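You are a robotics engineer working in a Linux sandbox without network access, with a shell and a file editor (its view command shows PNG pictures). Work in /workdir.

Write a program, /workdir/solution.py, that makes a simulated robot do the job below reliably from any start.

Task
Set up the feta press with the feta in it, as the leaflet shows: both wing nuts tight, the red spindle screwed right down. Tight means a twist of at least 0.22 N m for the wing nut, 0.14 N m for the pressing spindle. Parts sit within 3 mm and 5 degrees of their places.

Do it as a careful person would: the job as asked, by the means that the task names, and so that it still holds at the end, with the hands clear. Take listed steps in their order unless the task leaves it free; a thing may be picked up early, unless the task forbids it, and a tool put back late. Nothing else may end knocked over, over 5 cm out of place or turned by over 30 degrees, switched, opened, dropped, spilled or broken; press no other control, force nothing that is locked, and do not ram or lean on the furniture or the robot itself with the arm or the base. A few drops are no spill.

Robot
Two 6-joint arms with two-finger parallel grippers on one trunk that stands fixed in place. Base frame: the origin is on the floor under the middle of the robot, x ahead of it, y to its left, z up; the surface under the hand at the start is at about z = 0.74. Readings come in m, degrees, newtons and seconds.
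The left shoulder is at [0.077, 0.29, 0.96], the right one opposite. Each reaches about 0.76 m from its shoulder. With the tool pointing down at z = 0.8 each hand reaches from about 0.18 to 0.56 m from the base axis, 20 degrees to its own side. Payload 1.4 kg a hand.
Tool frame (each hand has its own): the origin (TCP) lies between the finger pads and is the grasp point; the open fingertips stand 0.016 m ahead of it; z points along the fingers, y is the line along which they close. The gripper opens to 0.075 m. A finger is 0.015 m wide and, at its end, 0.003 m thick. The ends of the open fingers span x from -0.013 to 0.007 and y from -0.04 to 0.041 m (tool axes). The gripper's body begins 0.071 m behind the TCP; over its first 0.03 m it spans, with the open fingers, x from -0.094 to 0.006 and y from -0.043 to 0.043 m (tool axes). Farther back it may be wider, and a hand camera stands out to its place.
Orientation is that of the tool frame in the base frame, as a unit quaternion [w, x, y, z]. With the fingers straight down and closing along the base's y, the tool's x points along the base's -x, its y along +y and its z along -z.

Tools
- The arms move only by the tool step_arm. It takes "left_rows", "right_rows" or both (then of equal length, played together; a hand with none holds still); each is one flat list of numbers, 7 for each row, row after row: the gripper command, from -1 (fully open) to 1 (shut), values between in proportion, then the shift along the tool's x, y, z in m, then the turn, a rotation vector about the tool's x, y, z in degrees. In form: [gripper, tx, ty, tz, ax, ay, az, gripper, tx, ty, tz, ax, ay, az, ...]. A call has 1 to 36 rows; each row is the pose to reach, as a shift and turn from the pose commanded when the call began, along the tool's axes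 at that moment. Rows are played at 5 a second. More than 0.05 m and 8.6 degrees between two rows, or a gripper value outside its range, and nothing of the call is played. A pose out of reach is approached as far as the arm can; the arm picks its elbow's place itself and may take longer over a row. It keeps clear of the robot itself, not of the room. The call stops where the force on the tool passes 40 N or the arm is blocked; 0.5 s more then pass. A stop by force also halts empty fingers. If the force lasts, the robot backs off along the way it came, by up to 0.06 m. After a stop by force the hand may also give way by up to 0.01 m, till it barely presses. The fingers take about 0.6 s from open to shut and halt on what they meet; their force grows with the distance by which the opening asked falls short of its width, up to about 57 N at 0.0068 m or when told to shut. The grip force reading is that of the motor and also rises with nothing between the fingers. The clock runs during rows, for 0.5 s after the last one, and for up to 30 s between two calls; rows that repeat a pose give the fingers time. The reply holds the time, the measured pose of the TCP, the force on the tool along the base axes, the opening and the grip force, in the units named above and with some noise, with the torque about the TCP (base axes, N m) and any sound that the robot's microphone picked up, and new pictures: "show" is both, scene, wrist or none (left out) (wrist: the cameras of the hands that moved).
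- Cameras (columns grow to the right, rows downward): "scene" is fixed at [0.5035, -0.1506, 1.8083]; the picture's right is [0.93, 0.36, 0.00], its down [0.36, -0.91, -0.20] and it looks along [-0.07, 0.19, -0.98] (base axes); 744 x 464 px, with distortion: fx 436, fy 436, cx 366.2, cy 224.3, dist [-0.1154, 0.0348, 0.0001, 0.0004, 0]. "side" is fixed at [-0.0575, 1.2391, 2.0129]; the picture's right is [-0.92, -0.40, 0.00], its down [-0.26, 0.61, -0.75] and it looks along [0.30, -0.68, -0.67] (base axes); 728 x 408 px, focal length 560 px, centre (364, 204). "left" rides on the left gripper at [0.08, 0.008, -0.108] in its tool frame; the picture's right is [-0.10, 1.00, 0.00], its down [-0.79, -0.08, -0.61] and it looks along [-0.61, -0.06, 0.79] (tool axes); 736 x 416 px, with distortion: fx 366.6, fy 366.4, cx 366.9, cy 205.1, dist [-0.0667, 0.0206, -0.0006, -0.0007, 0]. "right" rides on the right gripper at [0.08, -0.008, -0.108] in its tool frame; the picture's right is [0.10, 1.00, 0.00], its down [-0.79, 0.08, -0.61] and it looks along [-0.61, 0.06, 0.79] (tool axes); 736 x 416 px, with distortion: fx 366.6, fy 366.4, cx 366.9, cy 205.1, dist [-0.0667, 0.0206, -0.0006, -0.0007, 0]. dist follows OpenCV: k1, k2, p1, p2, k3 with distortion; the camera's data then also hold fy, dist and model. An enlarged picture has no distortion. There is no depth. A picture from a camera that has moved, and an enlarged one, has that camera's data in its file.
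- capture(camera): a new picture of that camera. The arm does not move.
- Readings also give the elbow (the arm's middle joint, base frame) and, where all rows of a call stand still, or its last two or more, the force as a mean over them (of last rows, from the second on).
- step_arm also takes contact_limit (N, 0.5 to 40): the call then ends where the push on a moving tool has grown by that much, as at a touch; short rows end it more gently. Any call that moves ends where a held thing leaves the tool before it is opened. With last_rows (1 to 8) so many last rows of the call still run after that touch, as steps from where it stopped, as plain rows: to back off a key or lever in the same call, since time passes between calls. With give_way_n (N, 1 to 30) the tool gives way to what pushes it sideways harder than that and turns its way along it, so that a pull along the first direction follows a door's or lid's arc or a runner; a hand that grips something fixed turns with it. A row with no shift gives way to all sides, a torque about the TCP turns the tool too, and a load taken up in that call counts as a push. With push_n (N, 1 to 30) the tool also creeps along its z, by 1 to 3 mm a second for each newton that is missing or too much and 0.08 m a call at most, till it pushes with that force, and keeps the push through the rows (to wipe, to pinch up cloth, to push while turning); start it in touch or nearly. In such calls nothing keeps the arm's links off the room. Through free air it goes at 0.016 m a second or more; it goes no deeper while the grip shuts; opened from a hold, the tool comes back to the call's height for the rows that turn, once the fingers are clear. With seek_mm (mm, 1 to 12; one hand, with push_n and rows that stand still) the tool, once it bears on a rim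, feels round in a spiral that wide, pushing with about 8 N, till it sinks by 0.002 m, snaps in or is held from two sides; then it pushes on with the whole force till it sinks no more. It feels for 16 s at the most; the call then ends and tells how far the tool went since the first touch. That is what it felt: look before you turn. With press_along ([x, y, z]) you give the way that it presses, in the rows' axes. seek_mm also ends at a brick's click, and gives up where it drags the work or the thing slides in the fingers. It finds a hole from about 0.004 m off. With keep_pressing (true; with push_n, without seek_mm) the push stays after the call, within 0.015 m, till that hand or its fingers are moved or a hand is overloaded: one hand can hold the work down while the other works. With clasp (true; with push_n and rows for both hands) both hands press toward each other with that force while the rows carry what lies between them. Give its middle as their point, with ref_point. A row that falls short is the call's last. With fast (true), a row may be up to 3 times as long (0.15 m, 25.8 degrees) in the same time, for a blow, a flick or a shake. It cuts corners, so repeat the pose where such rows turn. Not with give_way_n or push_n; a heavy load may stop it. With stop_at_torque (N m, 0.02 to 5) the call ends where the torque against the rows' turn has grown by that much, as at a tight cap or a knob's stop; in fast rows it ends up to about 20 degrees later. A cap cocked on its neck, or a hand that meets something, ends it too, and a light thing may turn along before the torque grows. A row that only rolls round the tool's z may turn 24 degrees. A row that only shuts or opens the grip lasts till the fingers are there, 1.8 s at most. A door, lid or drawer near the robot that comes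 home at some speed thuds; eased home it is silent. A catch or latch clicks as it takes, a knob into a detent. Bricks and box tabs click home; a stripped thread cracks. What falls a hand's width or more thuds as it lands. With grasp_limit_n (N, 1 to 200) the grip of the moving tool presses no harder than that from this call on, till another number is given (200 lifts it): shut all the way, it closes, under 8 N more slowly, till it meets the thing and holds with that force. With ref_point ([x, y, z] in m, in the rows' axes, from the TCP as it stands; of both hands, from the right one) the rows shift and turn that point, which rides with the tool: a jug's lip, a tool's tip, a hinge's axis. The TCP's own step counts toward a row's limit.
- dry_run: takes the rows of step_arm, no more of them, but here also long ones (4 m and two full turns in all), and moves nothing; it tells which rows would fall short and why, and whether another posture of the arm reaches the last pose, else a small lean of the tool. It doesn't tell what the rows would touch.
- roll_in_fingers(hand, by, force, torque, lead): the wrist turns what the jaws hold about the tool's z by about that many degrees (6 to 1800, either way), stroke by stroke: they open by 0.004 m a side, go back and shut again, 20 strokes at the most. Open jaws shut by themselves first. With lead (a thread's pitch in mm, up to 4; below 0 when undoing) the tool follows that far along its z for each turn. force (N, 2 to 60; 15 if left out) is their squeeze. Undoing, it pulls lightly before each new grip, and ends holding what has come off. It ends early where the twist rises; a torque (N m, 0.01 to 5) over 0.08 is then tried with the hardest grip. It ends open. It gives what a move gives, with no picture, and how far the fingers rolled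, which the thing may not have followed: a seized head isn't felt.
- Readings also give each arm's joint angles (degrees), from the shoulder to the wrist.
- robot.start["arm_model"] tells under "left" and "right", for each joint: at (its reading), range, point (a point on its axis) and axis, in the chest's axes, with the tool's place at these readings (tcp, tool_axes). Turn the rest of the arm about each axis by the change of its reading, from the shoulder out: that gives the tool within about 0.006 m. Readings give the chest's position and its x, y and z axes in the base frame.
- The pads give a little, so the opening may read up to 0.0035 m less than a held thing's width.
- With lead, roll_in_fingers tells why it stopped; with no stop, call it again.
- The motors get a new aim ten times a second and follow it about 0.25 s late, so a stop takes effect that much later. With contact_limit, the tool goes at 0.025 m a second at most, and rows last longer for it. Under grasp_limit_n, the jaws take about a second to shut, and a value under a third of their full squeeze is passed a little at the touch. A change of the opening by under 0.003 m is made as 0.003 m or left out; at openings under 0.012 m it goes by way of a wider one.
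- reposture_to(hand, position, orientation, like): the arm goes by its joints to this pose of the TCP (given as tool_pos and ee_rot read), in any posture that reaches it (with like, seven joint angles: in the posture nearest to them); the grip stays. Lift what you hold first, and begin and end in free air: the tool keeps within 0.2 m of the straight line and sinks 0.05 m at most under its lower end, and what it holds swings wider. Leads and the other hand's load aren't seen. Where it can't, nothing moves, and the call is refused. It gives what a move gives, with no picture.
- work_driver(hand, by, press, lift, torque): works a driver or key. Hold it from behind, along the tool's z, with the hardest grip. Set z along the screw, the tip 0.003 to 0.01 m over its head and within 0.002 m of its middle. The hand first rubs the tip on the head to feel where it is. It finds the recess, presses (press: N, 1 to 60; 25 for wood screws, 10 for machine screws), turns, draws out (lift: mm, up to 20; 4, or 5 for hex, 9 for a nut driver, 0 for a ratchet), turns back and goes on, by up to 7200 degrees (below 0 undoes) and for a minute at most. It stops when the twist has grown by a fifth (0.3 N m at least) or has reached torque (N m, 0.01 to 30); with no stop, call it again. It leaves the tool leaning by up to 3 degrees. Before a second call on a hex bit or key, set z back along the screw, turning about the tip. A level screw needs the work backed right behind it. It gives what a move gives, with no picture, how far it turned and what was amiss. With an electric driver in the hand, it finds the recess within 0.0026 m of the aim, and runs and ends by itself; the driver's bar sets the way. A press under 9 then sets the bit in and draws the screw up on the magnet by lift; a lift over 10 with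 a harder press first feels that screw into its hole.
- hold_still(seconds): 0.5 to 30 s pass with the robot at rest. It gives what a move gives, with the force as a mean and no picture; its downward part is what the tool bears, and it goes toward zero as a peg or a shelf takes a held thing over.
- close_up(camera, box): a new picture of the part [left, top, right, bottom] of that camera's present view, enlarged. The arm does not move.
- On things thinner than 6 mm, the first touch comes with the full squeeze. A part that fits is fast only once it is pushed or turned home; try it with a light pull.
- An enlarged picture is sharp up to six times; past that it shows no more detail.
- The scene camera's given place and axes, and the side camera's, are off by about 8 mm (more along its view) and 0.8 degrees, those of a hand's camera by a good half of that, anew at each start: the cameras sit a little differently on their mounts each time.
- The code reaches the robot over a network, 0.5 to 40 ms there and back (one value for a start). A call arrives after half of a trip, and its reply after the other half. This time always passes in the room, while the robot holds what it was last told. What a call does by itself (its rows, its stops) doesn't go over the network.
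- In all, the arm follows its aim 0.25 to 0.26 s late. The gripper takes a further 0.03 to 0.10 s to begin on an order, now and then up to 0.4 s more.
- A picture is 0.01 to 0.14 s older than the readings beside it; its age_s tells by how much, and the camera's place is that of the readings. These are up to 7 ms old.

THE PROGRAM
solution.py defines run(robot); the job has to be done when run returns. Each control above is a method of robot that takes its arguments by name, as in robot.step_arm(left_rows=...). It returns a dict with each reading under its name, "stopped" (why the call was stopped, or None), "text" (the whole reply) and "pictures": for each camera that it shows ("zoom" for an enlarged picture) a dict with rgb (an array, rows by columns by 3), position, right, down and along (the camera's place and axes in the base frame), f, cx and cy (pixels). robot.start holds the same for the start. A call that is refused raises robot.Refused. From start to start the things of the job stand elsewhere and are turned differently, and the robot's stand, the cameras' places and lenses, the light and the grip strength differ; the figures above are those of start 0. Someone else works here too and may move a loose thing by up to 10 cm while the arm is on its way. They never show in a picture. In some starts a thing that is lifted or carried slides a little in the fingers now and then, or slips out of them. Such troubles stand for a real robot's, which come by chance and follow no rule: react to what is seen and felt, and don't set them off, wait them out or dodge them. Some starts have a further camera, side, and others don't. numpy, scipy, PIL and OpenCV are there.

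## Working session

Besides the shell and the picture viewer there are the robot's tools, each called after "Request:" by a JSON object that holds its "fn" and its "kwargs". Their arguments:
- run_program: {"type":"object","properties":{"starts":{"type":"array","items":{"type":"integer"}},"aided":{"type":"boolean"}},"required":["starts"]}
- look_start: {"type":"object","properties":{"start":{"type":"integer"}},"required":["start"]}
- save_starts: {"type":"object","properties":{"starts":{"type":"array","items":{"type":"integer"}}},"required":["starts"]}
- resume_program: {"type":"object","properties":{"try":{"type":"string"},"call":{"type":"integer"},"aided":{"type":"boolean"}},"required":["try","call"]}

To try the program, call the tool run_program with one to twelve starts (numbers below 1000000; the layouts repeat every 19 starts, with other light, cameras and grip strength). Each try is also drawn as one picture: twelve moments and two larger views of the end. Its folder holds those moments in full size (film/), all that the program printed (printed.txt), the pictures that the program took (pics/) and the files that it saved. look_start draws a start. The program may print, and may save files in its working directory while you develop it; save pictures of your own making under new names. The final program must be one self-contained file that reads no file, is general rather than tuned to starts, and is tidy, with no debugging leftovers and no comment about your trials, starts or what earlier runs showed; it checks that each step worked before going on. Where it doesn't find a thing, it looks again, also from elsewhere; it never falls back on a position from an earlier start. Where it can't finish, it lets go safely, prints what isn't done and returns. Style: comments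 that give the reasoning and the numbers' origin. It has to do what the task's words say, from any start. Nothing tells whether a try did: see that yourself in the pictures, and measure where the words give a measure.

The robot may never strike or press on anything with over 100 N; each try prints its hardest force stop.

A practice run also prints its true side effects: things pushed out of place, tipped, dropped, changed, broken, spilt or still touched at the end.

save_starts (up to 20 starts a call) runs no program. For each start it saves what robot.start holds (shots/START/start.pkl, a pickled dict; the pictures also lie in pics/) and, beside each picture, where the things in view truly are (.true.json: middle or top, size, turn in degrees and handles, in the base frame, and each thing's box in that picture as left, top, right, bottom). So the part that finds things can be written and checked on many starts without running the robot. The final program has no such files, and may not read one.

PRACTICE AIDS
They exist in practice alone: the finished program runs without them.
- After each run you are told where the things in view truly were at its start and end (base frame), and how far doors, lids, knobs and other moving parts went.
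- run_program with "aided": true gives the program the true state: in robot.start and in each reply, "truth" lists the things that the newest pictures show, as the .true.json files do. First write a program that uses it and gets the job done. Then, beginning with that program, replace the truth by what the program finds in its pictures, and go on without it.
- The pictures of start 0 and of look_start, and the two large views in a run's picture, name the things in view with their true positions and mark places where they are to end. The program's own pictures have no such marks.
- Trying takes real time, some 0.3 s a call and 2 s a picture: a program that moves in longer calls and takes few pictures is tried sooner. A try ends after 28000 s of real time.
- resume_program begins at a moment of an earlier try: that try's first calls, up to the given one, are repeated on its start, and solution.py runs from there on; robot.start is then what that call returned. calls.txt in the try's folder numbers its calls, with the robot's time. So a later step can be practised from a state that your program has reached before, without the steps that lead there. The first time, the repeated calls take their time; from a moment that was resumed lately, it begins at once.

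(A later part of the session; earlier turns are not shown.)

```bash
cd /workdir; cp -r dev/src dev/src_ctx7; cat dev/src/p40*.py dev/src/p30*.py
```

```text
# --------------------------------------------------------------------------------------
# The arms. Joints: swing, shoulder, elbow, wrist pitch, wrist yaw, roll; lengths from arm_model.
# --------------------------------------------------------------------------------------
HIP = {"left": np.array([0.06, 0.3, 0.96]), "right": np.array([0.06, -0.3, 0.96])}  # swing axis at shoulder height
SHOULDER, UPPER, FORE, CRANK, WRIST = 0.02, 0.264, 0.2522, 13.76, 0.0738
TCP = np.array([0.0443, 0, 0.1665])  # from the wrist yaw joint, in the tool's axes
# A little inside the joints' ranges; past these values of elbow and pitch the controller leans the tool.
LOWEST, HIGHEST = np.array([-140, -60, 36, -80, -80, -116]), np.array([140, 110, 168, 83, 80, 116])


def forward(hand, q):
    """The tool's pose at joint angles q, and each joint's point and axis."""
    swing, shoulder, elbow, pitch, yaw, roll = q * DEG
    out, aside = np.array([np.cos(swing), np.sin(swing), 0]), np.array([-np.sin(swing), np.cos(swing), 0])
    leans = [shoulder, shoulder + elbow - CRANK * DEG, shoulder + elbow + pitch, shoulder + elbow + pitch + np.pi / 2]
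    upper, fore, wrist, across = np.sin(leans)[:, None] * out + np.cos(leans)[:, None] * Z
    points = np.cumsum([HIP[hand], SHOULDER * out, UPPER * upper, FORE * fore, WRIST * wrist, 0 * Z], 0)
    z, y = np.cos(yaw) * wrist + np.sin(yaw) * aside, np.cos(yaw) * aside - np.sin(yaw) * wrist
    R = np.array([np.cos(roll) * across + np.sin(roll) * y, np.cos(roll) * y - np.sin(roll) * across, z]).T
    return pose(points[5] + R @ TCP, R), points, np.array([Z, aside, aside, aside, -across, z])


def joints(hand, T, elbow=CRANK):
    """Joint angles for one tool pose or an array of them. What lies too far out for that much bend at the
    elbow (left out: a straight arm, which is out of range) is drawn in, at its height."""
    x, z = T[..., :3, 0], T[..., :3, 2]
    w = T[..., :3, 3] - T[..., :3, :3] @ TCP - HIP[hand]
    swing = np.arctan2(w[..., 1], w[..., 0])
    cos, sin = np.cos(swing), np.sin(swing)
    yaw = np.arcsin(np.clip(z[..., 1] * cos - z[..., 0] * sin, -1, 1))
    lean = np.arctan2(z[..., 0] * cos + z[..., 1] * sin, z[..., 2]) % (2 * np.pi)
    across = np.stack([np.cos(lean) * cos, np.cos(lean) * sin, -np.sin(lean)], -1)
    roll = np.arctan2(-np.sum(across * T[..., :3, 1], -1), np.sum(across * x, -1))
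    v = w[..., 2] - WRIST * np.cos(lean)
    most = np.sqrt(np.maximum(UPPER ** 2 + FORE ** 2 + 2 * UPPER * FORE * np.cos((elbow - CRANK) * DEG) - v ** 2, 0))
    u = np.minimum(np.hypot(w[..., 0], w[..., 1]) - SHOULDER - WRIST * np.sin(lean), most)
    far = np.hypot(u, v)
    shoulder = np.arctan2(u, v) - np.arccos(np.clip((UPPER ** 2 + far ** 2 - FORE ** 2) / (2 * UPPER * far), -1, 1))
    elbow = np.arccos(np.clip((far ** 2 - UPPER ** 2 - FORE ** 2) / (2 * UPPER * FORE), -1, 1)) + CRANK * DEG
    return np.stack([swing, shoulder, elbow, lean - shoulder - elbow, yaw, roll], -1) / DEG


def leeway(q):
    """Degrees to the nearest joint limit."""
    return np.minimum(q - LOWEST, HIGHEST - q).min(-1)


def leant(hand, tools, degrees):
    """The tool poses, turned about the TCP so that the fingers point outward by that much more."""
    tools, axes = np.array(tools), np.cross(unit((tools[..., :3, 3] - HIP[hand]) * [1, 1, 0]), Z)
    tools[..., :3, :3] = Rotation.from_rotvec(axes * degrees * DEG).as_matrix() @ tools[..., :3, :3]
    return tools


def attainable(hand, T, solve):
    """T or, where that is too far out or too high for the arm, T leant as much as it takes, up to 20 degrees."""
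    tools = leant(hand, np.array([T] * 11), np.arange(0, 21, 2)[:, None])
    q = solve(tools)
    fine = (q[:, 2] > LOWEST[2]) & (q[:, 3] < HIGHEST[3])
    return tools[fine.argmax() if fine.any() else -1]


def weight_torques(T, points, axes):
    """Rough torques (N m) of the arm's own weight on its joints, which its sag goes with."""
    middles = np.vstack([(points[1:4] + points[2:5]) / 2, points[4], apply(T, np.array([-0.04, 0, -0.09]))])
    weights = 9.8 * np.array([1.2, 1.0, 0.45, 0.4, 0.7])
    return np.array([axes[j] @ np.cross(weights[k:] @ (middles[k:] - points[j]), -Z) for j, k in enumerate([0, 0, 1, 2, 3, 4])])


def about(p):
    """Takes a small motion (shift, turn about the origin) to the same motion as (shift, turn about p)."""
    A = np.eye(6)
    A[:3, 3:] = -skew(p)
    return A


def turned(R):
    return np.kron(np.eye(2), R)


def spread(mm, degrees):
    """A covariance of nudges; one figure or three for each half."""
    return np.diag(np.r_[np.ones(3) * mm * MM, np.ones(3) * degrees * DEG] ** 2)


# --------------------------------------------------------------------------------------
# One Kalman filter over the poses of all things and cameras and over the arms' errors
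# --------------------------------------------------------------------------------------
class Thing:
    """Something with a pose on a parent: None (the room), another Thing or an Arm."""

    def __init__(self, world, kind, local, cov, parent=None):
        self.kind, self.shape, self.local, self.parent = kind, SHAPES.get(kind), local, parent
        self.index = world.grow(cov, self)

    @property
    def T(self):
        return self.local if self.parent is None else self.parent.T @ self.local

    def slopes(self, n):
        """How the filter's n unknowns move this thing."""
        J = np.zeros((6, n)) if self.parent is None else self.parent.slopes(n)
        J[:, self.index] = about(-self.T[:3, 3]) @ turned(np.eye(3) if self.parent is None else self.parent.T[:3, :3])
        return J

    def correct(self, d):
        self.local = nudge(self.local, d)


class Arm:
    """The true tool pose is the read one with: an offset in each joint, a sag of each joint by its
    torque, a shift of the whole arm, a small rest that is new in each posture, and the play in the
    swing joint's gears, by which it lags behind its motor."""
    REST = np.r_[np.full(3, 0.7 * MM), np.full(3, 0.25 * DEG), 0.05 * DEG]
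    PLAY = 0.12  # degrees to either side, as the hand's camera shows after moves to and fro

    def __init__(self, world, hand, reply):
        self.hand, self.world, self.parent = hand, world, None
        self.grip, self.held, self.pinch, self.asked = -1.0, None, 0.0, None  # pinch: the opening with which it took hold
        self.errors, self.lag = np.r_[np.zeros(6), np.array([0, 0, 0, 0.4, 0, 0]) * DEG, np.zeros(10)], 0.0
        sigmas = np.r_[np.array([1, 1, 1, 3, 2, 3, 0, 0.2, 0.2, 0.4, 0.4, 0.2]) * DEG, [0.008] * 3, self.REST]
        self.index = world.grow(np.diag(sigmas ** 2), self)
        self.read = None
        self.note(reply)
        self.camera = Thing(world, hand, inv(self.read) @ Picture(reply["pictures"][hand]).told, spread(4.5, 0.35), self)

    def note(self, reply):
        w, x, y, z = reply[self.hand + "_ee_rot"]
        read = pose(reply[self.hand + "_tool_pos"], Rotation.from_quat([x, y, z, w]).as_matrix())
        q = joints(self.hand, read)
        if self.read is not None:
            moved, swung = gap(self.read, read), q[0] - self.q[0]
            self.lag = np.clip(self.lag - swung, -self.PLAY, self.PLAY)
            keep = np.exp(-np.r_[[np.linalg.norm(moved[:3]) / 0.2 + np.linalg.norm(moved[3:]) / (60 * DEG)] * 6, abs(swung) / self.PLAY])
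            rest, P = self.index[15:], self.world.P
            self.errors[15:] *= keep
            P[rest] *= keep[:, None]
            P[:, rest] *= keep
            P[rest, rest] += (1 - keep ** 2) * self.REST ** 2
        self.read, self.q = read, q
        self.width, self.squeeze = reply[self.hand + "_gripper_width"], reply[self.hand + "_gripper_force"]
        self.force = np.array(reply.get(self.hand + "_mean force", reply[self.hand + "_wrist_force"]))
        self.correct(0)

    def bent(self, q):
        """By how many degrees the joints truly stand past these readings."""
        bent = (self.errors[:6] + self.errors[6:12] * weight_torques(*forward(self.hand, q))) / DEG
        bent[0] += self.lag + self.errors[21] / DEG
        return bent

    def true(self, q):
        return nudge(shifted(forward(self.hand, q + self.bent(q))[0], self.errors[12:15]), self.errors[15:21])

    def aim(self, T):
        """The joint readings at which the tool truly is at T. A swing of under 0.04 degrees (0.3 mm) isn't
        worth crossing the play for."""
        q = joints(self.hand, shifted(nudge(T, -self.errors[15:21]), -self.errors[12:15]))
        q = q - self.bent(q - self.bent(q))
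        swing = q[0] - self.q[0]
        q[0] += self.lag + np.sign(swing) * self.PLAY if abs(swing) > 0.04 else -swing
        return q

    def aims(self, tools):
        """The same to a degree, for many poses at once."""
        return joints(self.hand, tools - np.pad(self.errors[12:15, None], ((0, 1), (3, 0)))) - self.bent(np.array([0, 30, 70, 65, 0, 0]))

    def correct(self, d):
        self.errors = self.errors + d
        self.T = self.true(self.q)

    def slopes(self, n):
        T, points, axes = forward(self.hand, self.q + self.bent(self.q))
        turns = np.c_[np.cross(points + self.errors[12:15], axes), axes].T
        J = np.zeros((6, n))
        J[:, self.index] = np.c_[turns, turns * weight_torques(T, points, axes), np.eye(6)[:, :3], about(-self.T[:3, 3]), turns[:, 0]]
        return J


class World:
    FLOOR = spread(0.1, 0.08)  # what one fit is good for at best, given the shapes' own errors

    def __init__(self, start):
        self.P, self.members = np.zeros((0, 0)), []
        self.arms = {hand: Arm(self, hand, start) for hand in HANDS}
        self.scene = Thing(self, "scene", Picture(start["pictures"]["scene"]).told, spread((7, 7, 12), 0.6))
        self.things, self.base = [], None
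        self.edge = 0.15  # x of the table's front edge; it can't be nearer than the robot's own beam

    def grow(self, cov, member):
        n = len(self.P)
        self.P = np.pad(self.P, (0, len(cov)))
        self.P[n:, n:] = cov
        self.members.append(member)
        return np.arange(n, len(self.P))

    def add(self, kind, T, cov):
        self.things.append(Thing(self, kind, T, cov))
        return self.things[-1]

    def all(self, *kinds):
        return [t for t in self.things if t.kind in kinds]

    def group(self, thing):
        """The thing and what rides on it."""
        return [thing] + [t for t in self.things if t.parent is thing]

    def loosen(self, thing, cov):
        """The thing may have moved on its parent by this much (in the room's axes)."""
        R = turned(np.eye(3) if thing.parent is None else thing.parent.T[:3, :3])
        self.P[np.ix_(thing.index, thing.index)] += R.T @ cov @ R

    def reset(self, thing, T, cov, parent=None):
        """Forgets where the thing was."""
        self.P[thing.index] = self.P[:, thing.index] = 0
        thing.parent, thing.local = parent, T if parent is None else inv(parent.T) @ T
        self.loosen(thing, cov)

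    def attach(self, thing, parent, cov):
        """From now on the thing moves with this parent."""
        n, T, before = len(self.P), thing.T, thing.slopes(len(self.P))
        thing.parent, thing.local = parent, T if parent is None else inv(parent.T) @ T
        after = thing.slopes(n)
        own = after[:, thing.index].copy()
        after[:, thing.index] = 0
        F = np.eye(n)
        F[thing.index] = np.linalg.solve(own, before - after)
        self.P = F @ self.P @ F.T
        self.loosen(thing, cov)

    def relative(self, thing, other):
        """How the unknowns nudge the thing as seen from the other (or from the room)."""
        n = len(self.P)
        return about(thing.T[:3, 3]) @ (thing.slopes(n) - (0 if other is None else other.slopes(n)))

    def doubt(self, thing, other=None):
        J = self.relative(thing, other)
        return J @ self.P @ J.T + spread(0.05, 0.05)

    def learn(self, J, info, pull):
        """Takes in a measurement of J @ unknowns, given as its information and information vector."""
        gain = self.P @ J.T @ np.linalg.inv(np.eye(len(J)) + info @ J @ self.P @ J.T)
        d = gain @ pull
        self.P = self.P - gain @ info @ J @ self.P
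        self.P = (self.P + self.P.T) / 2
        for member in self.members:
            member.correct(d[member.index])

    def accept(self, thing, camera, fit):
        damp = np.linalg.inv(np.eye(6) + fit.info @ self.FLOOR)
        self.learn(self.relative(thing, camera), damp @ fit.info, damp @ fit.pull)

    def tie(self, thing, other, T, cov):
        """Takes in that the thing, as seen from the other, is at T."""
        info = np.linalg.inv(cov)
        self.learn(self.relative(thing, other), info, info @ gap(thing.T, T))

    def blockers(self, thing, camera):
        found = [(t.shape, t.T, 0.7 * MM) for t in self.things if t is not thing and t.kind not in FLAT]
        for arm in self.arms.values():
            own = arm is camera.parent
            found += [(RAIL if own and s is PALM else s, T, (0.7 if own else 4) * MM) for s, T in gripper(arm.T, arm.width)]
        return found

    def ground(self, points):
        """The height of the table or board under each point."""
        height = np.full(points.shape[:-1], TABLE)
        for board in self.all("green board", "white board"):
            height[(np.abs(apply(inv(board.T), points)[..., :2]) < board.shape.points.max(0)[:2]).all(-1)] = TABLE + BOARD
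        return height

    def settle(self, kind, T):
        """The pose, let down and tipped as it would come to rest, and by how much that is in doubt: much
        where a board's edge decides it, or for the bar, which its cradles hold 10 mm above the board."""
        shape = SHAPES[kind]
        if kind in ON_TABLE + ("bar",):
            return shifted(T, (TABLE + (BOARD + 10 * MM) * (kind == "bar") - T[2, 3]) * Z), spread((0, 0, 4 * (kind == "bar")), 0)
        middle, arms = apply(T, shape.middle), (shape.cloud - shape.middle) @ T[:3, :3].T
        arms = arms[arms[:, 2] < arms[:, 2].min() + 4 * MM]
        ground = self.ground(middle + arms)
        tips = np.array(list(itertools.product(np.arange(-20, 21, 2), repeat=2)) if np.ptp(ground) else [(0, 0)]) * DEG
        heights = (ground - arms[:, 2] * np.cos(np.linalg.norm(tips, axis=1))[:, None] - np.sin(tips) @ (arms[:, [1, 0]] * [1, -1]).T).max(1)
        best = np.argmin(heights + 1e-3 * np.linalg.norm(tips, axis=1))
        R = Rotation.from_rotvec(np.r_[tips[best], 0]).as_matrix() @ T[:3, :3]
        doubtful = tips[best].any() or np.ptp(self.ground(middle + ring(8 * MM, 0, n=4)))
        return pose(np.r_[middle[:2], heights[best]] - R @ shape.middle, R), spread((0, 0, 1.5), (3, 3, 0)) * bool(doubtful)


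# --------------------------------------------------------------------------------------
# Pictures, and fitting a shape's pose to the edges and colours in one
# --------------------------------------------------------------------------------------
# Ranges of hue (degrees), saturation and brightness, wide enough for any of the cameras' casts.
COLOURS = {
    "blue": (198, 230, 0.25, 1, 0.1, 1), "red": (-12, 19, 0.38, 1, 0.1, 1), "brown": (8, 28, 0.2, 0.68, 0.1, 0.75),
    "wood": (26, 39, 0.24, 0.6, 0.3, 1), "yellow": (37, 56, 0.35, 1, 0.2, 1), "brass": (35, 75, 0.36, 1, 0.1, 1),
    "green": (90, 170, 0.14, 1, 0.2, 1), "black": (-60, 300, 0, 0.35, 0, 0.33), "cream": (28, 110, 0, 0.3, 0.4, 1),
    "white": (-60, 300, 0, 0.17, 0.45, 1), "steel": (-60, 300, 0, 0.22, 0.25, 1),
}
PALE = ("cream", "white", "steel")  # the table has these colours too, so they don't mark an outline
BINS = 8  # directions of edges


class Picture:
    def __init__(self, shot):
        self.rgb = shot["rgb"]
        self.told = pose(shot["position"], Rotation.from_matrix(np.c_[shot["right"], shot["down"], shot["along"]]).as_matrix())
        self.f = np.array([shot["f"], shot.get("fy", shot["f"])])
        self.centre = np.array([shot["cx"], shot["cy"]]) - 0.5  # counted from the first pixel's middle
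        self.dist = shot.get("dist")
        self.size = np.array(self.rgb.shape[1::-1])
        self.fine = cv2.GaussianBlur(self.rgb.astype("f4"), (0, 0), 0.8)
        self._maps = {}

    def project(self, points):
        """Pixels of points given in the camera's axes."""
        x = points[..., :2] / np.maximum(points[..., 2:], 1e-3)
        if self.dist is not None:
            r2 = np.minimum(x[..., :1] ** 2 + x[..., 1:] ** 2, 2.5)
            x = x * (1 + r2 * (self.dist[0] + r2 * self.dist[1])).astype(x.dtype)
        return x * self.f.astype(x.dtype) + self.centre.astype(x.dtype)

    def shows(self, points, border=4):
        u = self.project(points)
        return (points[..., 2] > 0.03) & (u > border).all(-1) & (u < self.size - 1 - border).all(-1)

    def tint(self, colour, stride=1):
        """How well each pixel fits the colour, 0 to 1, in a map with every stride-th pixel."""
        if (colour, stride) not in self._maps:
            if stride > 1:
                fit = cv2.GaussianBlur(self.tint(colour), (0, 0), stride / 1.5)[::stride, ::stride]
            else:
                if "hsv" not in self._maps:
                    hue, sat, val = cv2.split(cv2.cvtColor(self.fine / 255, cv2.COLOR_RGB2HSV))
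                    self._maps["hsv"] = np.where(hue > 300, hue - 360, hue), sat, val
                limits = np.reshape(COLOURS[colour], (3, 2)).tolist()
                beyond = [np.maximum(low - v, v - high) / soft for v, (low, high), soft in zip(self._maps["hsv"], limits, (4, 0.08, 0.08))]
                fit = np.clip(1 - np.maximum.reduce(beyond), 0, 1)
            self._maps[colour, stride] = np.ascontiguousarray(fit)
        return self._maps[colour, stride]

    def edges(self, stride):
        """For each direction, how clear an edge lies within about a stride of each stride-th pixel."""
        if stride not in self._maps:
            if 0 not in self._maps:
                gx, gy = cv2.Sobel(self.fine, -1, 1, 0, scale=1 / 8), cv2.Sobel(self.fine, -1, 0, 1, scale=1 / 8)
                xx, yy, xy = (cv2.blur(cv2.transform(a * b, np.ones((1, 3))), (3, 3)) for a, b in [(gx, gx), (gy, gy), (gx, gy)])
                power = np.hypot(xx - yy, 2 * xy) + 1e-6
                clear, cos, sin = power / (power + 12), (xx - yy) / power, 2 * xy / power
                self._maps[0] = [clear * np.clip((cos * float(np.cos(a)) + sin * float(np.sin(a)) - 0.55) / 0.35, 0, 1)
                                 for a in np.arange(BINS) * 2 * np.pi / BINS]
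            reach = np.ones((stride // 2 * 2 + 1,) * 2, "u1")
            self._maps[stride] = np.array([cv2.GaussianBlur(cv2.dilate(m, reach)[::stride, ::stride], (0, 0), 0.8) for m in self._maps[0]])
        return self._maps[stride]


class Sight:
    """What a camera at C would see of a shape at T. blockers: (shape, pose, margin) of what may hide it."""

    def __init__(self, picture, C, shape, T, blockers=()):
        self.picture, self.C, self.shape = picture, C, shape
        eye = apply(inv(T), C[:3, 3])
        towards = unit(eye - shape.at)
        facing1, facing2 = np.sum(towards * shape.n1, 1), np.sum(towards * shape.n2, 1)
        outline = (facing1 > 0) != (facing2 > 0)
        edge = np.flatnonzero(outline | shape.sharp & (facing1 > 0.05) & (facing2 > 0.05))
        skin = np.flatnonzero((np.sum(unit(eye - shape.skin) * shape.skin_normal, 1) > 0.3) & shape.skin_tinted)
        skin = skin[::len(skin) // 150 + 1]
        points = np.vstack([shape.at[edge], shape.skin[skin]])
        seen = ~shape.hides(eye, points, -0.15 * MM)
        whole = seen[:len(edge)].sum()
        seen &= picture.shows(apply(inv(C) @ T, points))
        # What a thing rests on must not hide its foot, so the rays end a little short.
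        short = apply(T, points + 4 * MM * unit(eye - points))
        for other, at, margin in blockers:
            back = inv(at)
            seen[seen] = ~other.hides(apply(back, C[:3, 3]), apply(back, short[seen]), margin)
        self.edge, self.skin = edge[seen[:len(edge)]], skin[seen[len(edge):]]
        self.outline = outline[self.edge] & (np.array(shape.colours, object)[shape.piece[self.edge]] == shape.colour)
        self.share = len(self.edge) / max(whole, 1)
        if len(self.edge):
            self.place(T)

    def place(self, T):
        """Pixels and outward normals of the edge samples, and how a nudge of T moves them."""
        self.T, shape, C, i = T, self.shape, self.C, self.edge
        points = apply(inv(C) @ T, shape.at[i])
        self.pixels = self.picture.project(points)
        slide = (self.picture.project(points[:, None] + 1e-5 * C[:3, :3]) - self.pixels[:, None]) / 1e-5
        arms = shape.at[i] @ T[:3, :3].T
        self.moves = np.concatenate([slide, np.cross(arms[:, :, None], slide, axis=1)], 1)
        along = unit(np.einsum("nk,nkj->nj", shape.along[i] @ T[:3, :3].T, slide))
        normals = np.c_[-along[:, 1], along[:, 0]]
        out = np.einsum("nk,nkj,nj->n", (shape.n1[i] + shape.n2[i]) @ T[:3, :3].T, slide, normals)
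        self.normals = normals * np.where(out < 0, -1, 1)[:, None]

    def rate(self, nudges, stride, most=120):
        """A quick score, about 0 to 1, for each of many nudges of the pose."""
        picture, shape, T = self.picture, self.shape, self.T
        k = np.arange(0, len(self.edge), len(self.edge) // most + 1)
        skin = self.skin[::len(self.skin) // (most // 3) + 1]
        local = np.vstack([shape.at[self.edge[k]], shape.skin[skin]]).astype("f4")
        turns = self.C[:3, :3].T @ Rotation.from_rotvec(nudges[:, 3:]).as_matrix() @ T[:3, :3]
        shifts = (T[:3, 3] + nudges[:, :3] - self.C[:3, 3]) @ self.C[:3, :3]
        u = picture.project(local @ turns.transpose(0, 2, 1).astype("f4") + shifts[:, None].astype("f4")) / stride
        edges = picture.edges(stride)
        height, width = edges.shape[1:]

        def index(v):
            v = (v + 0.5).astype("i4")
            return np.clip(v[..., 1], 0, height - 1) * width + np.clip(v[..., 0], 0, width - 1)

        normals = self.normals[k]
        bins = np.round(np.arctan2(normals[:, 1], normals[:, 0]) / np.pi * BINS).astype("i4") % BINS
        score = edges.take(index(u[:, :len(k)]) + bins * (height * width)).mean(1)
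        tint = picture.tint(shape.colour, stride)
        if len(skin):
            score += 0.5 * tint.take(index(u[:, len(k):])).mean(1)
        rim = np.flatnonzero(self.outline[k])
        if len(rim) and shape.colour not in PALE:
            score -= 0.3 * tint.take(index(u[:, rim] + (1 + 2 / stride) * normals[rim].astype("f4"))).mean(1)
        return score / 1.5

    def peaks(self, reach):
        """The clearest edges within reach pixels across each sample: their offsets and their weights."""
        steps = np.arange(-reach - 2, reach + 3)
        along = self.normals[:, ::-1] * [1, -1]

        def read(image, offsets, aside=0.0):
            where = (self.pixels + aside * along)[:, None] + offsets[..., None] * self.normals[:, None]
            return cv2.remap(image, where.astype("f4"), None, cv2.INTER_LINEAR, borderMode=cv2.BORDER_REPLICATE)

        profile = sum(read(self.picture.fine, steps, aside) for aside in (-1.5, 0, 1.5)) / 3
        slope = np.linalg.norm(profile[:, 2:] - profile[:, :-2], axis=2) / 2
        before, at, after = slope[:, :-2], slope[:, 1:-1], slope[:, 2:]
        offsets = steps[2:-2] + np.clip(0.5 * (before - after) / np.minimum(before - 2 * at + after, -1e-6), -1, 1)
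        weights = np.where((at > before) & (at >= after), at ** 2 / (at ** 2 + 12), 0)
        if self.shape.colour not in PALE:  # an outline has the thing's colour on its inner side
            inside = read(self.picture.tint(self.shape.colour), offsets - 2)
            weights = weights * np.where(self.outline[:, None], 0.35 + 0.65 * inside, 1)
        return offsets, weights

    def tinted(self):
        """The share of the visible surface that has the thing's colour."""
        if not len(self.skin):
            return 1.0
        u = self.picture.project(apply(inv(self.C) @ self.T, self.shape.skin[self.skin]))
        u = np.clip(np.round(u).astype(int), 0, self.picture.size - 1)
        return float(self.picture.tint(self.shape.colour)[u[:, 1], u[:, 0]].mean())


def match(offsets, weights, spread):
    """For each sample, the offset of the edge that probably is its own, and how probably it has one."""
    w = weights * np.exp(-0.5 * np.minimum((offsets / spread) ** 2, 50))
    w = w / (w.sum(1, keepdims=True) + 0.15)
    sure = w.sum(1)
    return (w * offsets).sum(1) / (sure + 1e-9), sure


def search(sight, cov, keep=3):
    """The few best-scoring nudges within the covariance: random trials that close in on their best."""
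    rng = np.random.default_rng(0)
    root = np.linalg.cholesky(cov)
    moves = np.einsum("nkj,kl->njl", sight.moves, root).reshape(-1, 6)
    power, axes = np.linalg.eigh(moves.T @ moves / len(sight.edge))
    pixels, root = np.sqrt(np.maximum(power, 1e-6)), root @ axes  # pixels per sigma along each axis
    if pixels.max() < 1.5:
        return np.zeros((1, 6))
    stride = 2 ** int(np.clip(np.round(np.log2(pixels.max() / 4)), 1, 4))
    trials = rng.normal(size=(2500, 6)) * 1.4 * np.minimum(pixels / stride, 1)
    while True:
        score = sight.rate(trials @ root.T, stride) - 0.004 * np.sum(trials ** 2, 1)
        best = []
        for _ in range(keep if stride <= 2 else 8):
            best.append(trials[score.argmax()])
            score[np.linalg.norm((trials - best[-1]) * pixels, axis=1) < 2 * stride] = -9
        best = np.array(best)
        if stride <= 2:
            break
        trials = np.repeat(best, 200, 0) + rng.normal(size=(1600, 6)) * np.minimum(0.5 * stride / pixels, 0.7)
        stride //= 2
    for spread in (1.5, 0.8):
        trials = best[:, None] + rng.normal(size=(keep, 200, 6)) * np.minimum(spread / pixels, 0.6)
        score = sight.rate(trials.reshape(-1, 6) @ root.T, 2).reshape(keep, -1) - 0.004 * np.sum(trials ** 2, 2)
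        best = trials[np.arange(keep), score.argmax(1)]
    return best[score.max(1) > score.max() - 0.08] @ root.T


class Fit:
    """The pose near T, within the covariance of nudges, at which a shape best fits a picture."""

    def __init__(self, picture, C, shape, T, cov, blockers=()):
        self.T, self.score, self.support, self.tint, self.sight = T, -9.0, 0.0, 0.0, Sight(picture, C, shape, T, blockers)
        self.in_view = len(self.sight.edge) >= 20 and self.sight.share > 0.1
        if not self.in_view:
            return
        prior = np.linalg.inv(cov)
        for d in search(self.sight, cov):
            for spreads in [(3, 2), (1.5, 1), (1, 0.8)]:
                sight = Sight(picture, C, shape, nudge(T, d), blockers)
                if len(sight.edge) < 15:
                    break
                offsets, weights = sight.peaks(int(2 * spreads[0]) + 1)
                J, step = np.einsum("nkj,nj->nk", sight.moves, sight.normals), np.zeros(6)
                # Samples less than 8 pixels apart share their errors.
                scale = np.median(np.linalg.norm(sight.moves[:, :3], axis=(1, 2))) / np.sqrt(2)  # pixels per metre
                worth = min(1.0, scale * shape.step / 8)
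                for spread in np.repeat(spreads, 3):
                    miss, sure = match(offsets - (J @ step)[:, None], weights, spread)
                    w = sure * worth / spread ** 2
                    info = J.T @ (J * w[:, None])
                    step = step + np.linalg.solve(info + prior, J.T @ (w * miss) - prior @ (d + step))
                d = gap(T, nudge(sight.T, step))
            else:
                sight.place(nudge(T, d))
                support, tint, surprise = float(sure.mean()), sight.tinted(), float(d @ prior @ d)
                score = support + 0.4 * tint - 0.003 * surprise
                if score > self.score:
                    self.T, self.sight, self.score, self.support, self.tint = sight.T, sight, score, support, tint
                    # Shading and the shape's own errors don't average out: a fit is worth about 14
                    # independent samples, each good to 0.4 pixels and 0.25 mm.
                    trust = min(1.0, 14 / (worth * sure.sum() + 1e-9)) * spread ** 2 / (0.4 ** 2 + (0.25 * MM * scale) ** 2)
                    self.info, self.pull = trust * info, trust * (info + prior) @ d
```

```bash
cd /workdir; cat dev/lg; dev/lg 032_start28 700 800 230 | grep -v "route rows\|see base\|see green" | head -150
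```

```text
#!/bin/bash
# lg run from to  : compact view of a log by call number
grep -v "joints allow a turn about the tool's z of: \[[-0-9., ]*\]$" /workdir/runs/$1/log.txt | awk -v a=${2:-0} -v b=${3:-99999} '($1+0>=a && $1+0<=b) || $1 !~ /^[0-9]+$/' | sed -e 's/  */ /g' -e 's/\[ /[/g' -e 's/ \]/]/g' -e 's/ sd \[.*//' | cut -c1-${4:-210}
 700 1085.2 step l 1 {'grasp_limit_n': 60} p [305.9 188.1 886.8] q [-17 6 120 52 0 -61] w15.6 g54 F [-0.28, -0.66, -0.18] M [0.07, 0.03, -0.02] 
 701 1092.4 step l 33 {'stop_at_torque': 0.33} p [306.7 188.8 886.5] q [-35 -3 129 51 1 113] w15.0 g54 F [1.9, -0.7, 1.9] M [0.05, 0.42, 0.02] 
 702 1093.3 step l 1 p [307. 188.5 886.3] q [-35 -3 129 51 1 113] w60.4 g0 F [-0.29, 0.35, -0.14] M [0.02, 0.0, 0.02] 
 702 1093.3 ### stroke roll -61..113 lean 1 z 126.0 False
 703 1096.7 step l 14 {'fast': True} p [306.3 188. 886.6] q [-18 7 118 52 1 -49] w60.4 g0 F [0.7, -0.3, 1.0] M [0.01, 0.03, 0.02] 
 704 1096.7 see bar left f366 True [0.81 0.98 n149] d [0. -0. -0.2 0. -0. -0.]
 704 1096.7 see tube left f366 True [0.77 0.69 n58] d [0.1 -0. -0.1 0. -0. 0.1]
 704 1096.7 see mould left f366 True [0.86 0.96 n106] d [-0.1 -0. -0.1 0. -0. -0.]
 704 1096.7 see tray left f366 True [0.72 0.45 n196] d [0. -0.2 0.1 -0.1 -0. -0.]
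 704 1096.7 see drain left f366 True [0.78 0.94 n117] d [0. 0.1 0.1 0.1 -0. -0.]
 704 1096.7 see nut left f366 True [0.70 0.57 n221] [0.70 0.57 n221] d [0. 0.2 -0.4 -0.2 0. 9.6]
 705 1096.7 see nut left f1010 True [0.69 0.56 n221] d [0. -0. -0.1 -0. 0. 0.]
 706 1098.5 step l 3 p [305.9 188.3 886.4] q [-17 6 120 52 0 -59] w60.4 g0 F [1.1, -0.3, 0.3] M [0.01, 0.02, -0.03] 
 706 1098.5 steer miss [-0.4 -0.1 0.2 0. 0.1 0.]
 707 1099.6 step l 1 {'grasp_limit_n': 60} p [305.9 188.2 886.1] q [-17 6 120 52 0 -59] w15.6 g54 F [-0.8, 0.14, -0.25] M [-0.08, -0.13, -0.05] 
 708 1103.2 step l 33 {'stop_at_torque': 0.33} p [305.9 188. 885.8] q [-26 11 114 53 1 5] w15.0 g54 F [-0.6, -0.4, 0.7] M [-0.21, -0.06, -0.02] STOP stopped in row 13 (left hand): the torque grew by the amount asked; the commanded
 709 1104.3 step l 1 p [305.8 188. 885.8] q [-26 11 114 53 1 5] w60.2 g0 F [-0.01, 0.39, 0.13] M [-0.06, -0.01, -0.05] 
 709 1104.3 ### stroke roll -59..5 lean 0 z 125.3 True
 710 1105.5 step l 3 {'fast': True} p [306.2 188. 885.8] q [-27 11 114 53 1 5] w60.2 g0 F [-1.2, 0.1, -0.5] M [-0.01, 0.0, -0.02] 
 711 1105.5 see bar left f366 True [0.79 0.78 n198] [0.80 0.78 n198] d [-0.5 -0.3 0.5 0. -0.3 0.2]
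 711 1105.5 see tube left f366 True [0.74 1.00 n56] d [-0. -0.2 0. -0.1 0. -0.1]
 711 1105.5 see mould left f366 True [0.86 1.00 n72] d [-0.1 -0. -0. 0. -0. -0.]
 711 1105.5 see tray left f366 True [0.75 0.31 n151] d [0.1 0.1 0.1 0. -0.1 0.1]
 711 1105.5 see drain left f366 True [0.65 0.77 n82] d [0. -0.2 -0.1 -0.1 0. -0.]
 711 1105.5 see nut left f366 True [0.71 0.60 n222] [0.70 0.59 n222] d [0.1 0.2 -0.2 -0.1 0.1 9.4]
 712 1105.5 see nut left f1004 True [0.67 0.57 n221] d [0. 0. -0. 0. 0. 0.2]
 713 1107.3 step l 3 p [305.5 188.1 885.6] q [-25 11 114 52 0 -4] w60.2 g0 F [-0.9, 0.0, -0.7] M [0.01, -0.01, -0.03] 
 713 1107.3 steer miss [-0.3 0.2 0.1 -0. -0.1 0.2]
 714 1108.4 step l 1 {'grasp_limit_n': 60} p [305.5 188. 885.6] q [-25 11 114 52 0 -4] w15.6 g54 F [0.08, 0.35, 0.33] M [-0.04, 0.01, -0.05] 
 715 1109.8 step l 22 {'stop_at_torque': 0.33} p [306.3 188.4 885.6] q [-27 11 114 52 0 8] w15.0 g53 F [0.8, 0.6, 0.5] M [-0.3, 0.12, -0.08] STOP stopped in row 4 (left hand): the torque grew by the amount asked; the commanded pos
 716 1110.7 step l 1 p [306.1 188.1 885.5] q [-27 11 114 52 1 7] w60.0 g0 F [-0.16, 0.29, -0.03] M [-0.02, 0.0, -0.02] 
 716 1110.7 ### stroke roll -4..7 lean 0 z 125.0 True
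 717 1111.6 step l 2 p [304.8 188.1 924.7] q [-27 8 108 61 1 7] w60.0 g0 F [0.4, 0.0, -0.4] M [-0.01, -0.04, -0.02] 
 718 1111.6 see bar left f366 True [0.74 0.82 n223] [0.74 0.84 n223] d [0.2 0.6 0.6 -0. -0.2 0.1]
 718 1111.6 see mould left f366 True [0.76 0.99 n164] d [-0.1 -0.1 -0.1 0. 0. -0.]
 718 1111.6 see tube left f366 True [0.81 1.00 n49] d [0. -0.1 -0.1 -0.1 0. -0.]
 718 1111.6 see tray left f366 True [0.71 0.38 n201] d [0. 0. 0. 0. -0. 0.]
 718 1111.6 see drain left f366 True [0.50 0.69 n121] d [-0. -0.2 -0.2 -0.1 0.1 -0.1]
 718 1111.6 see nut left f366 True [0.67 0.62 n227] [0.67 0.62 n227] d [0.1 0.2 0. -0.1 0.1 8.4]
 719 1111.6 see nut left f1095 True [0.63 0.60 n227] d [-0. 0. -0.1 0. 0. 0.4]
 719 1111.6 CHECKPOINT spindle after call 719
 719 1111.6 >> start_thread spindle 
 719 1111.6 leg spindle right grasp [0. 9. 56.] z [0.0, -1.0, -0.0] y [-1.0, -0.0, -0.0] via [459.7 -104.5 773.3] cpu 4.4
 719 1111.6 >> take right spindle 
 720 1122.4 step l 25 p [112.9 540.4 1000.6] q [82 5 95 80 0 1] w60.0 g0 F [-0.57, 0.09, -0.08] M [0.01, 0.01, -0.02] 
 721 1127.8 step r 24 p [508.4 -203.3 859.3] q [10 58 46 76 1 32] w60.0 g0 F [-0.2, -0.5, 0.3] M [0.0, 0.02, -0.01] 
 722 1127.8 see spindle right f366 True [0.67 0.98 n262] [0.69 1.00 n257] d [-0.9 0. -0. -0.1 -0. -0.2]
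 723 1127.8 see spindle right f895 True [0.56 0.99 n262] d [0.3 0.3 -0.4 -0.1 0. 0.3]
 724 1128.8 step r 1 {'grasp_limit_n': 200} p [508.8 -203.6 859.7] q [10 58 46 76 1 32] w60.0 g0 F [-0.01, 0.1, 0.26] M [0.01, 0.03, 0.0] 
 725 1130.0 step r 3 p [508.6 -203.3 806.2] q [10 60 55 65 1 32] w60.0 g0 F [-0.6, -0.9, 0.1] M [0.03, 0.01, -0.02] 
 725 1130.0 steer miss [0.4 -0.4 -0.8 0.3 0. 0.1]
 726 1130.0 see spindle right f366 True [0.71 0.99 n247] [0.72 0.99 n247] d [-0.5 -0.1 -0.6 -0.2 -0.1 -0.5]
 727 1130.0 see spindle right f783 True [0.60 0.99 n248] d [0.2 -0.1 -0.3 -0.1 0. -0.]
 728 1131.3 step r 2 p [508.4 -203.2 801.4] q [10 60 55 64 0 33] w60.0 g0 F [0.0, 0.2, 0.1] M [-0.01, -0.05, 0.05] 
 728 1131.3 steer miss [0.4 -0.7 -0.6 -0.1 0. 0.1]
 729 1132.7 step r 2 {'contact_limit': 5} p [507.2 -201.9 789.6] q [10 60 57 62 0 33] w60.0 g0 F [-1.1, -0.6, -0.4] M [0.02, -0.01, -0.03] STOP stopped in row 2 (right hand): touch; the commanded pose now lies on the row's line, a
 730 1133.6 step r 2 p [508. -202.3 818.6] q [10 59 53 67 0 33] w60.0 g0 F [-0.2, -0.5, -0.4] M [0.01, -0.03, -0.02] 
 730 1133.6 !! take the fingers met something on their way to the spindle
 730 1133.6 !! start_thread the fingers met something on their way to the spindle
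 730 1133.6 TROUBLE the fingers met something on their way to the spindle
 730 1133.6 >> recover 
 730 1133.6 >> start_thread spindle 
 730 1133.6 leg spindle right grasp [0. 9. 56.] z [0.0, -1.0, -0.0] y [-1.0, -0.0, -0.0] via [411.1 -1.8 773.2] cpu 3.5
 730 1133.6 >> take right spindle 
 731 1138.5 step r 4 p [508.2 -202.6 856.6] q [10 57 47 75 0 33] w60.0 g0 F [1.02, 0.2, -0.4] M [-0.01, -0.02, 0.02] 
 732 1138.5 see spindle right f366 True [0.67 0.99 n259] [0.68 0.99 n256] d [0.4 -0.1 0.3 -0.1 -0. -0.1]
 733 1138.5 see spindle right f889 True [0.59 0.99 n256] d [0. -0. -0.1 -0.1 0.1 0.]
 734 1139.6 step r 1 {'grasp_limit_n': 200} p [508.2 -202.7 856.4] q [10 57 47 75 0 33] w60.0 g0 F [0.46, 0.4, -0.29] M [-0.03, -0.02, -0.02] 
 735 1140.7 step r 3 p [507.6 -203. 811.3] q [10 59 54 66 0 33] w60.0 g0 F [1.0, 0.1, 0.0] M [0.02, 0.01, 0.01] 
 736 1141.7 step r 2 p [508.2 -202.6 807.7] q [10 60 54 66 0 33] w60.0 g0 F [-1.4, -0.1, -0.3] M [0.01, 0.01, 0.0] 
 736 1141.7 steer miss [-0.1 -0.2 0.6 -0.1 0.1 0.1]
 737 1141.7 see spindle right f366 True [0.71 0.97 n247] [0.72 0.98 n248] d [-0.8 0.5 -0.4 -0.2 -0.1 -0.]
 738 1141.7 see spindle right f787 True [0.60 0.98 n247] d [0.1 -0.1 -0.2 -0.1 -0. 0.]
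 739 1142.9 step r 2 p [508.9 -201.7 801.9] q [10 60 55 64 0 33] w60.0 g0 F [0.3, -0.6, 0.4] M [0.0, 0.0, 0.02] 
 740 1143.9 step r 2 p [506.2 -202.4 799.1] q [10 60 56 64 0 33] w60.0 g0 F [1.3, 0.0, 0.1] M [-0.03, 0.03, -0.01] 
 741 1144.8 step r 2 p [507.9 -201.7 801.6] q [10 60 56 64 0 33] w60.0 g0 F [2.0, 0.1, -0.1] M [-0.01, -0.01, -0.01] 
 741 1144.8 steer miss [0.2 0.4 -0.4 -0. -0.2 -0.1]
 742 1146.4 step r 2 {'contact_limit': 5} p [508.2 -200.6 789.7] q [10 60 57 62 0 33] w60.0 g0 F [-1.3, -0.9, 0.4] M [0.03, 0.02, -0.01] STOP stopped in row 2 (right hand): touch; the commanded pose now lies on the row's line, as 
 743 1147.3 step r 2 p [506.4 -202. 819.4] q [10 58 55 66 0 33] w60.0 g0 F [-0.8, 0.1, -0.9] M [0.02, -0.01, -0.04] 
 743 1147.3 !! take the fingers met something on their way to the spindle
 743 1147.3 !! start_thread the fingers met something on their way to the spindle
 743 1147.3 TROUBLE the fingers met something on their way to the spindle
 743 1147.3 >> recover 
 743 1147.3 >> start_thread spindle 
 743 1147.3 leg spindle right grasp [0. 9. 56.] z [0.0, -1.0, -0.0] y [-1.0, -0.0, -0.0] via [470.4 -34.5 773.2] cpu 3.6
 743 1147.3 >> take right spindle 
 744 1152.3 step r 4 p [509.1 -202. 856.9] q [10 58 46 75 0 33] w60.0 g0 F [-0.31, -0.13, -0.32] M [-0.01, 0.0, 0.01] 
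 745 1152.3 see spindle right f366 True [0.67 0.98 n261] [0.69 0.98 n259] d [-0.1 -0.3 0.3 -0.1 -0. -0.1]
 746 1152.3 see spindle right f888 True [0.58 0.99 n259] d [0.1 0. -0.2 -0.1 0.1 0.1]
 747 1153.4 step r 1 {'grasp_limit_n': 200} p [509.2 -202. 856.9] q [10 58 46 75 0 33] w60.0 g0 F [-0.52, -0.11, -0.52] M [0.01, -0.03, -0.01] 
 748 1154.6 step r 3 p [507.3 -202.5 810.5] q [10 59 55 66 0 33] w60.0 g0 F [0.3, -0.4, 0.6] M [-0.01, 0.0, 0.01] 
 749 1155.5 step r 2 p [508.2 -202.4 806.6] q [10 60 54 66 0 33] w60.0 g0 F [-2.9, -0.3, 1.7] M [0.03, 0.0, 0.02] 
 749 1155.5 steer miss [0.4 -0.3 -0.4 -0.1 0.2 0.1]
 750 1155.5 see spindle right f366 True [0.71 0.97 n247] [0.72 1.00 n248] d [-0.3 0.2 -0.4 -0.2 -0.1 -0.1]
 751 1155.5 see spindle right f787 True [0.60 0.99 n246] d [0.2 -0. -0.3 -0.1 0. 0.1]
 752 1156.8 step r 2 p [506.3 -203. 799.1] q [10 60 56 64 0 33] w60.0 g0 F [1.7, 0.6, -1.0] M [-0.02, 0.0, 0.03] 
 753 1157.7 step r 2 p [510. -201.2 804.3] q [10 60 55 65 0 33] w60.0 g0 F [-1.5, 0.7, 0.2] M [0.0, -0.02, 0.01] 
 754 1158.7 step r 2 p [507.7 -201.9 801.8] q [10 60 55 64 0 33] w60.0 g0 F [0.1, 0.7, 0.6] M [0.03, -0.05, 0.0] 
 754 1158.7 steer miss [0.1 0. -0.1 -0.2 0. 0.1]
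 755 1160.1 step r 2 {'contact_limit': 5} p [506.7 -201.5 789.7] q [10 61 56 63 0 33] w60.0 g0 F [-3.0, -0.9, -0.5] M [0.01, -0.01, 0.0] STOP stopped in row 2 (right hand): touch; the commanded pose now lies on the row's line, as 
 756 1161.1 step r 2 p [507.7 -202.8 819.4] q [10 59 52 68 0 33] w60.0 g0 F [0.2, 0.4, -0.2] M [0.02, -0.01, 0.01] 
 756 1161.1 !! take the fingers met something on their way to the spindle
 756 1161.1 !! start_thread the fingers met something on their way to the spindle
 756 1161.1 TROUBLE the fingers met something on their way to the spindle
 756 1161.1 >> recover 
 756 1161.1 >> start_thread spindle 
 756 1161.1 leg spindle right grasp [0. 9. 56.] z [0.0, -1.0, -0.0] y [-1.0, -0.0, -0.0] via [422.8 -33.7 773.2] cpu 3.6
 756 1161.1 >> take right spindle 
 757 1166.1 step r 4 p [507.9 -202.7 857.3] q [10 57 47 75 0 33] w60.0 g0 F [-0.78, 0.0, -0.57] M [-0.01, 0.0, -0.02] 
 758 1166.1 see spindle right f366 True [0.67 0.99 n258] [0.67 0.98 n257] d [-0.2 0.5 0.3 -0.1 0. -0.3]
 759 1166.1 see spindle right f888 True [0.58 0.98 n256] d [0.1 0.2 -0.1 -0. 0.1 0.2]
 760 1167.2 step r 1 {'grasp_limit_n': 200} p [507.9 -202.9 857.1] q [10 57 47 75 0 33] w60.0 g0 F [-0.63, -0.25, -0.55] M [0.0, -0.02, 0.02] 
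 761 1168.3 step r 3 p [508.2 -201.5 809.4] q [10 59 54 66 0 33] w60.0 g0 F [-0.1, -0.3, 0.9] M [0.0, -0.01, 0.01] 
 761 1168.3 steer miss [0.3 -0.2 2.4 -0.1 -0.3 0.2]
 762 1168.3 see spindle right f366 True [0.71 0.97 n247] [0.71 1.00 n247] d [-0.3 -0.1 -0.4 -0.1 -0.1 0.1]
 763 1168.3 see spindle right f791 True [0.61 0.98 n246] d [0.2 -0.2 -0.3 -0. 0. 0.]
 764 1169.6 step r 2 p [507.4 -201.3 802.3] q [10 61 54 66 0 33] w60.0 g0 F [0.3, 0.1, 0.3] M [-0.01, 0.03, -0.01] 
 764 1169.6 steer miss [-0.2 0.3 0.4 0. 0.5 0.1]
 765 1171.0 step r 2 {'contact_limit': 5} p [506.7 -201.5 790.2] q [10 61 56 63 0 33] w60.0 g0 F [0.2, -0.5, -0.4] M [-0.01, -0.01, 0.02] STOP stopped in row 1 (right hand): touch; the commanded pose now lies on the row's line, as
 766 1172.0 step r 2 p [507.4 -200.6 819.6] q [10 59 54 67 0 33] w60.0 g0 F [0.0, 0.5, -1.2] M [0.01, 0.01, -0.02] 
 766 1172.0 !! take the fingers met something on their way to the spindle
 766 1172.0 !! start_thread the fingers met something on their way to the spindle
 766 1172.0 TROUBLE the fingers met something on their way to the spindle
 766 1172.0 >> recover 
 766 1172.0 >> start_thread spindle 
 766 1172.0 leg spindle right grasp [0. 9. 56.] z [0.0, -1.0, -0.0] y [-1.0, -0.0, -0.0] via [460.6 -0.2 773.1] cpu 3.5
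 766 1172.0 >> take right spindle 
 767 1176.9 step r 4 p [507.6 -201. 857.] q [10 57 48 74 0 33] w60.0 g0 F [-0.31, 0.23, -0.42] M [0.01, 0.0, -0.01] 
 768 1176.9 see spindle right f366 True [0.66 0.99 n259] [0.67 0.99 n256] d [0.5 -0.6 0.3 -0.1 -0. -0.]
 769 1176.9 see spindle right f892 True [0.57 0.99 n259] d [0. -0. -0. -0.1 0.1 0.]
 770 1177.9 step r 1 {'grasp_limit_n': 200} p [507.5 -200.9 856.7] q [10 57 48 74 0 33] w60.0 g0 F [-0.52, -0.12, -0.29] M [0.01, -0.03, -0.01] 
 771 1179.1 step r 3 p [507.3 -202.4 811.1] q [10 59 54 66 0 33] w60.0 g0 F [-1.8, -0.6, 0.7] M [-0.01, 0.02, -0.02] 
 772 1180.0 step r 2 p [508.5 -202.2 805.8] q [10 60 54 66 0 33] w60.0 g0 F [0.5, 0.7, 0.1] M [0.0, -0.02, 0.0] 
 772 1180.0 steer miss [0.4 -0.4 -1.2 0. 0. 0.1]
 773 1180.0 see spindle right f366 True [0.72 0.98 n245] [0.73 0.99 n246] d [-0.2 -0.4 -0.2 -0.1 -0.1 0.1]
 774 1180.0 see spindle right f785 True [0.62 0.98 n245] d [0.1 -0.1 -0.2 -0. 0. -0.]
 775 1181.2 step r 2 p [507.4 -201.5 801.7] q [10 60 54 65 0 33] w60.0 g0 F [-1.8, -0.3, 0.6] M [0.01, 0.01, 0.0] 
 775 1181.2 steer miss [-0.5 0.6 -0.3 0.1 0.4 0.1]
 776 1182.7 step r 2 {'contact_limit': 5} p [507.2 -201.5 789.9] q [10 61 56 63 0 33] w59.8 g0 F [0.0, 0.5, 0.6] M [0.02, 0.0, 0.0] STOP stopped in row 2 (right hand): touch; the commanded pose now lies on the row's line, as far a
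 777 1183.6 step r 2 p [507.7 -201.6 819.4] q [10 59 53 68 0 33] w60.0 g0 F [1.5, 0.8, -0.7] M [0.04, -0.01, -0.01] 
 777 1183.6 !! take the fingers met something on their way to the spindle
 777 1183.6 !! start_thread the fingers met something on their way to the spindle
 777 1183.6 TROUBLE the fingers met something on their way to the spindle
 777 1183.6 >> recover 
 777 1183.6 >> start_thread spindle 
 777 1183.6 leg spindle right grasp [0. 8.7 58.3] z [0.0, -0.97, -0.26] y [-1.0, -0.0, -0.0] via [418.4 80.8 761.2] cpu 3.4
 777 1183.6 >> take right spindle 
 778 1188.8 step r 6 p [494.9 -197.3 855.6] q [14 40 78 50 -9 36] w60.0 g0 F [1.68, 0.34, -0.15] M [0.03, 0.01, -0.01] 
 779 1188.8 see spindle right f366 True [0.69 0.99 n246] [0.70 0.99 n247] d [-0. -0.2 -0.1 -0.1 -0.1 0.4]
 780 1188.8 see spindle right f900 True [0.59 0.99 n244] d [0. -0.5 -0.1 -0.1 -0. -0.4]
```

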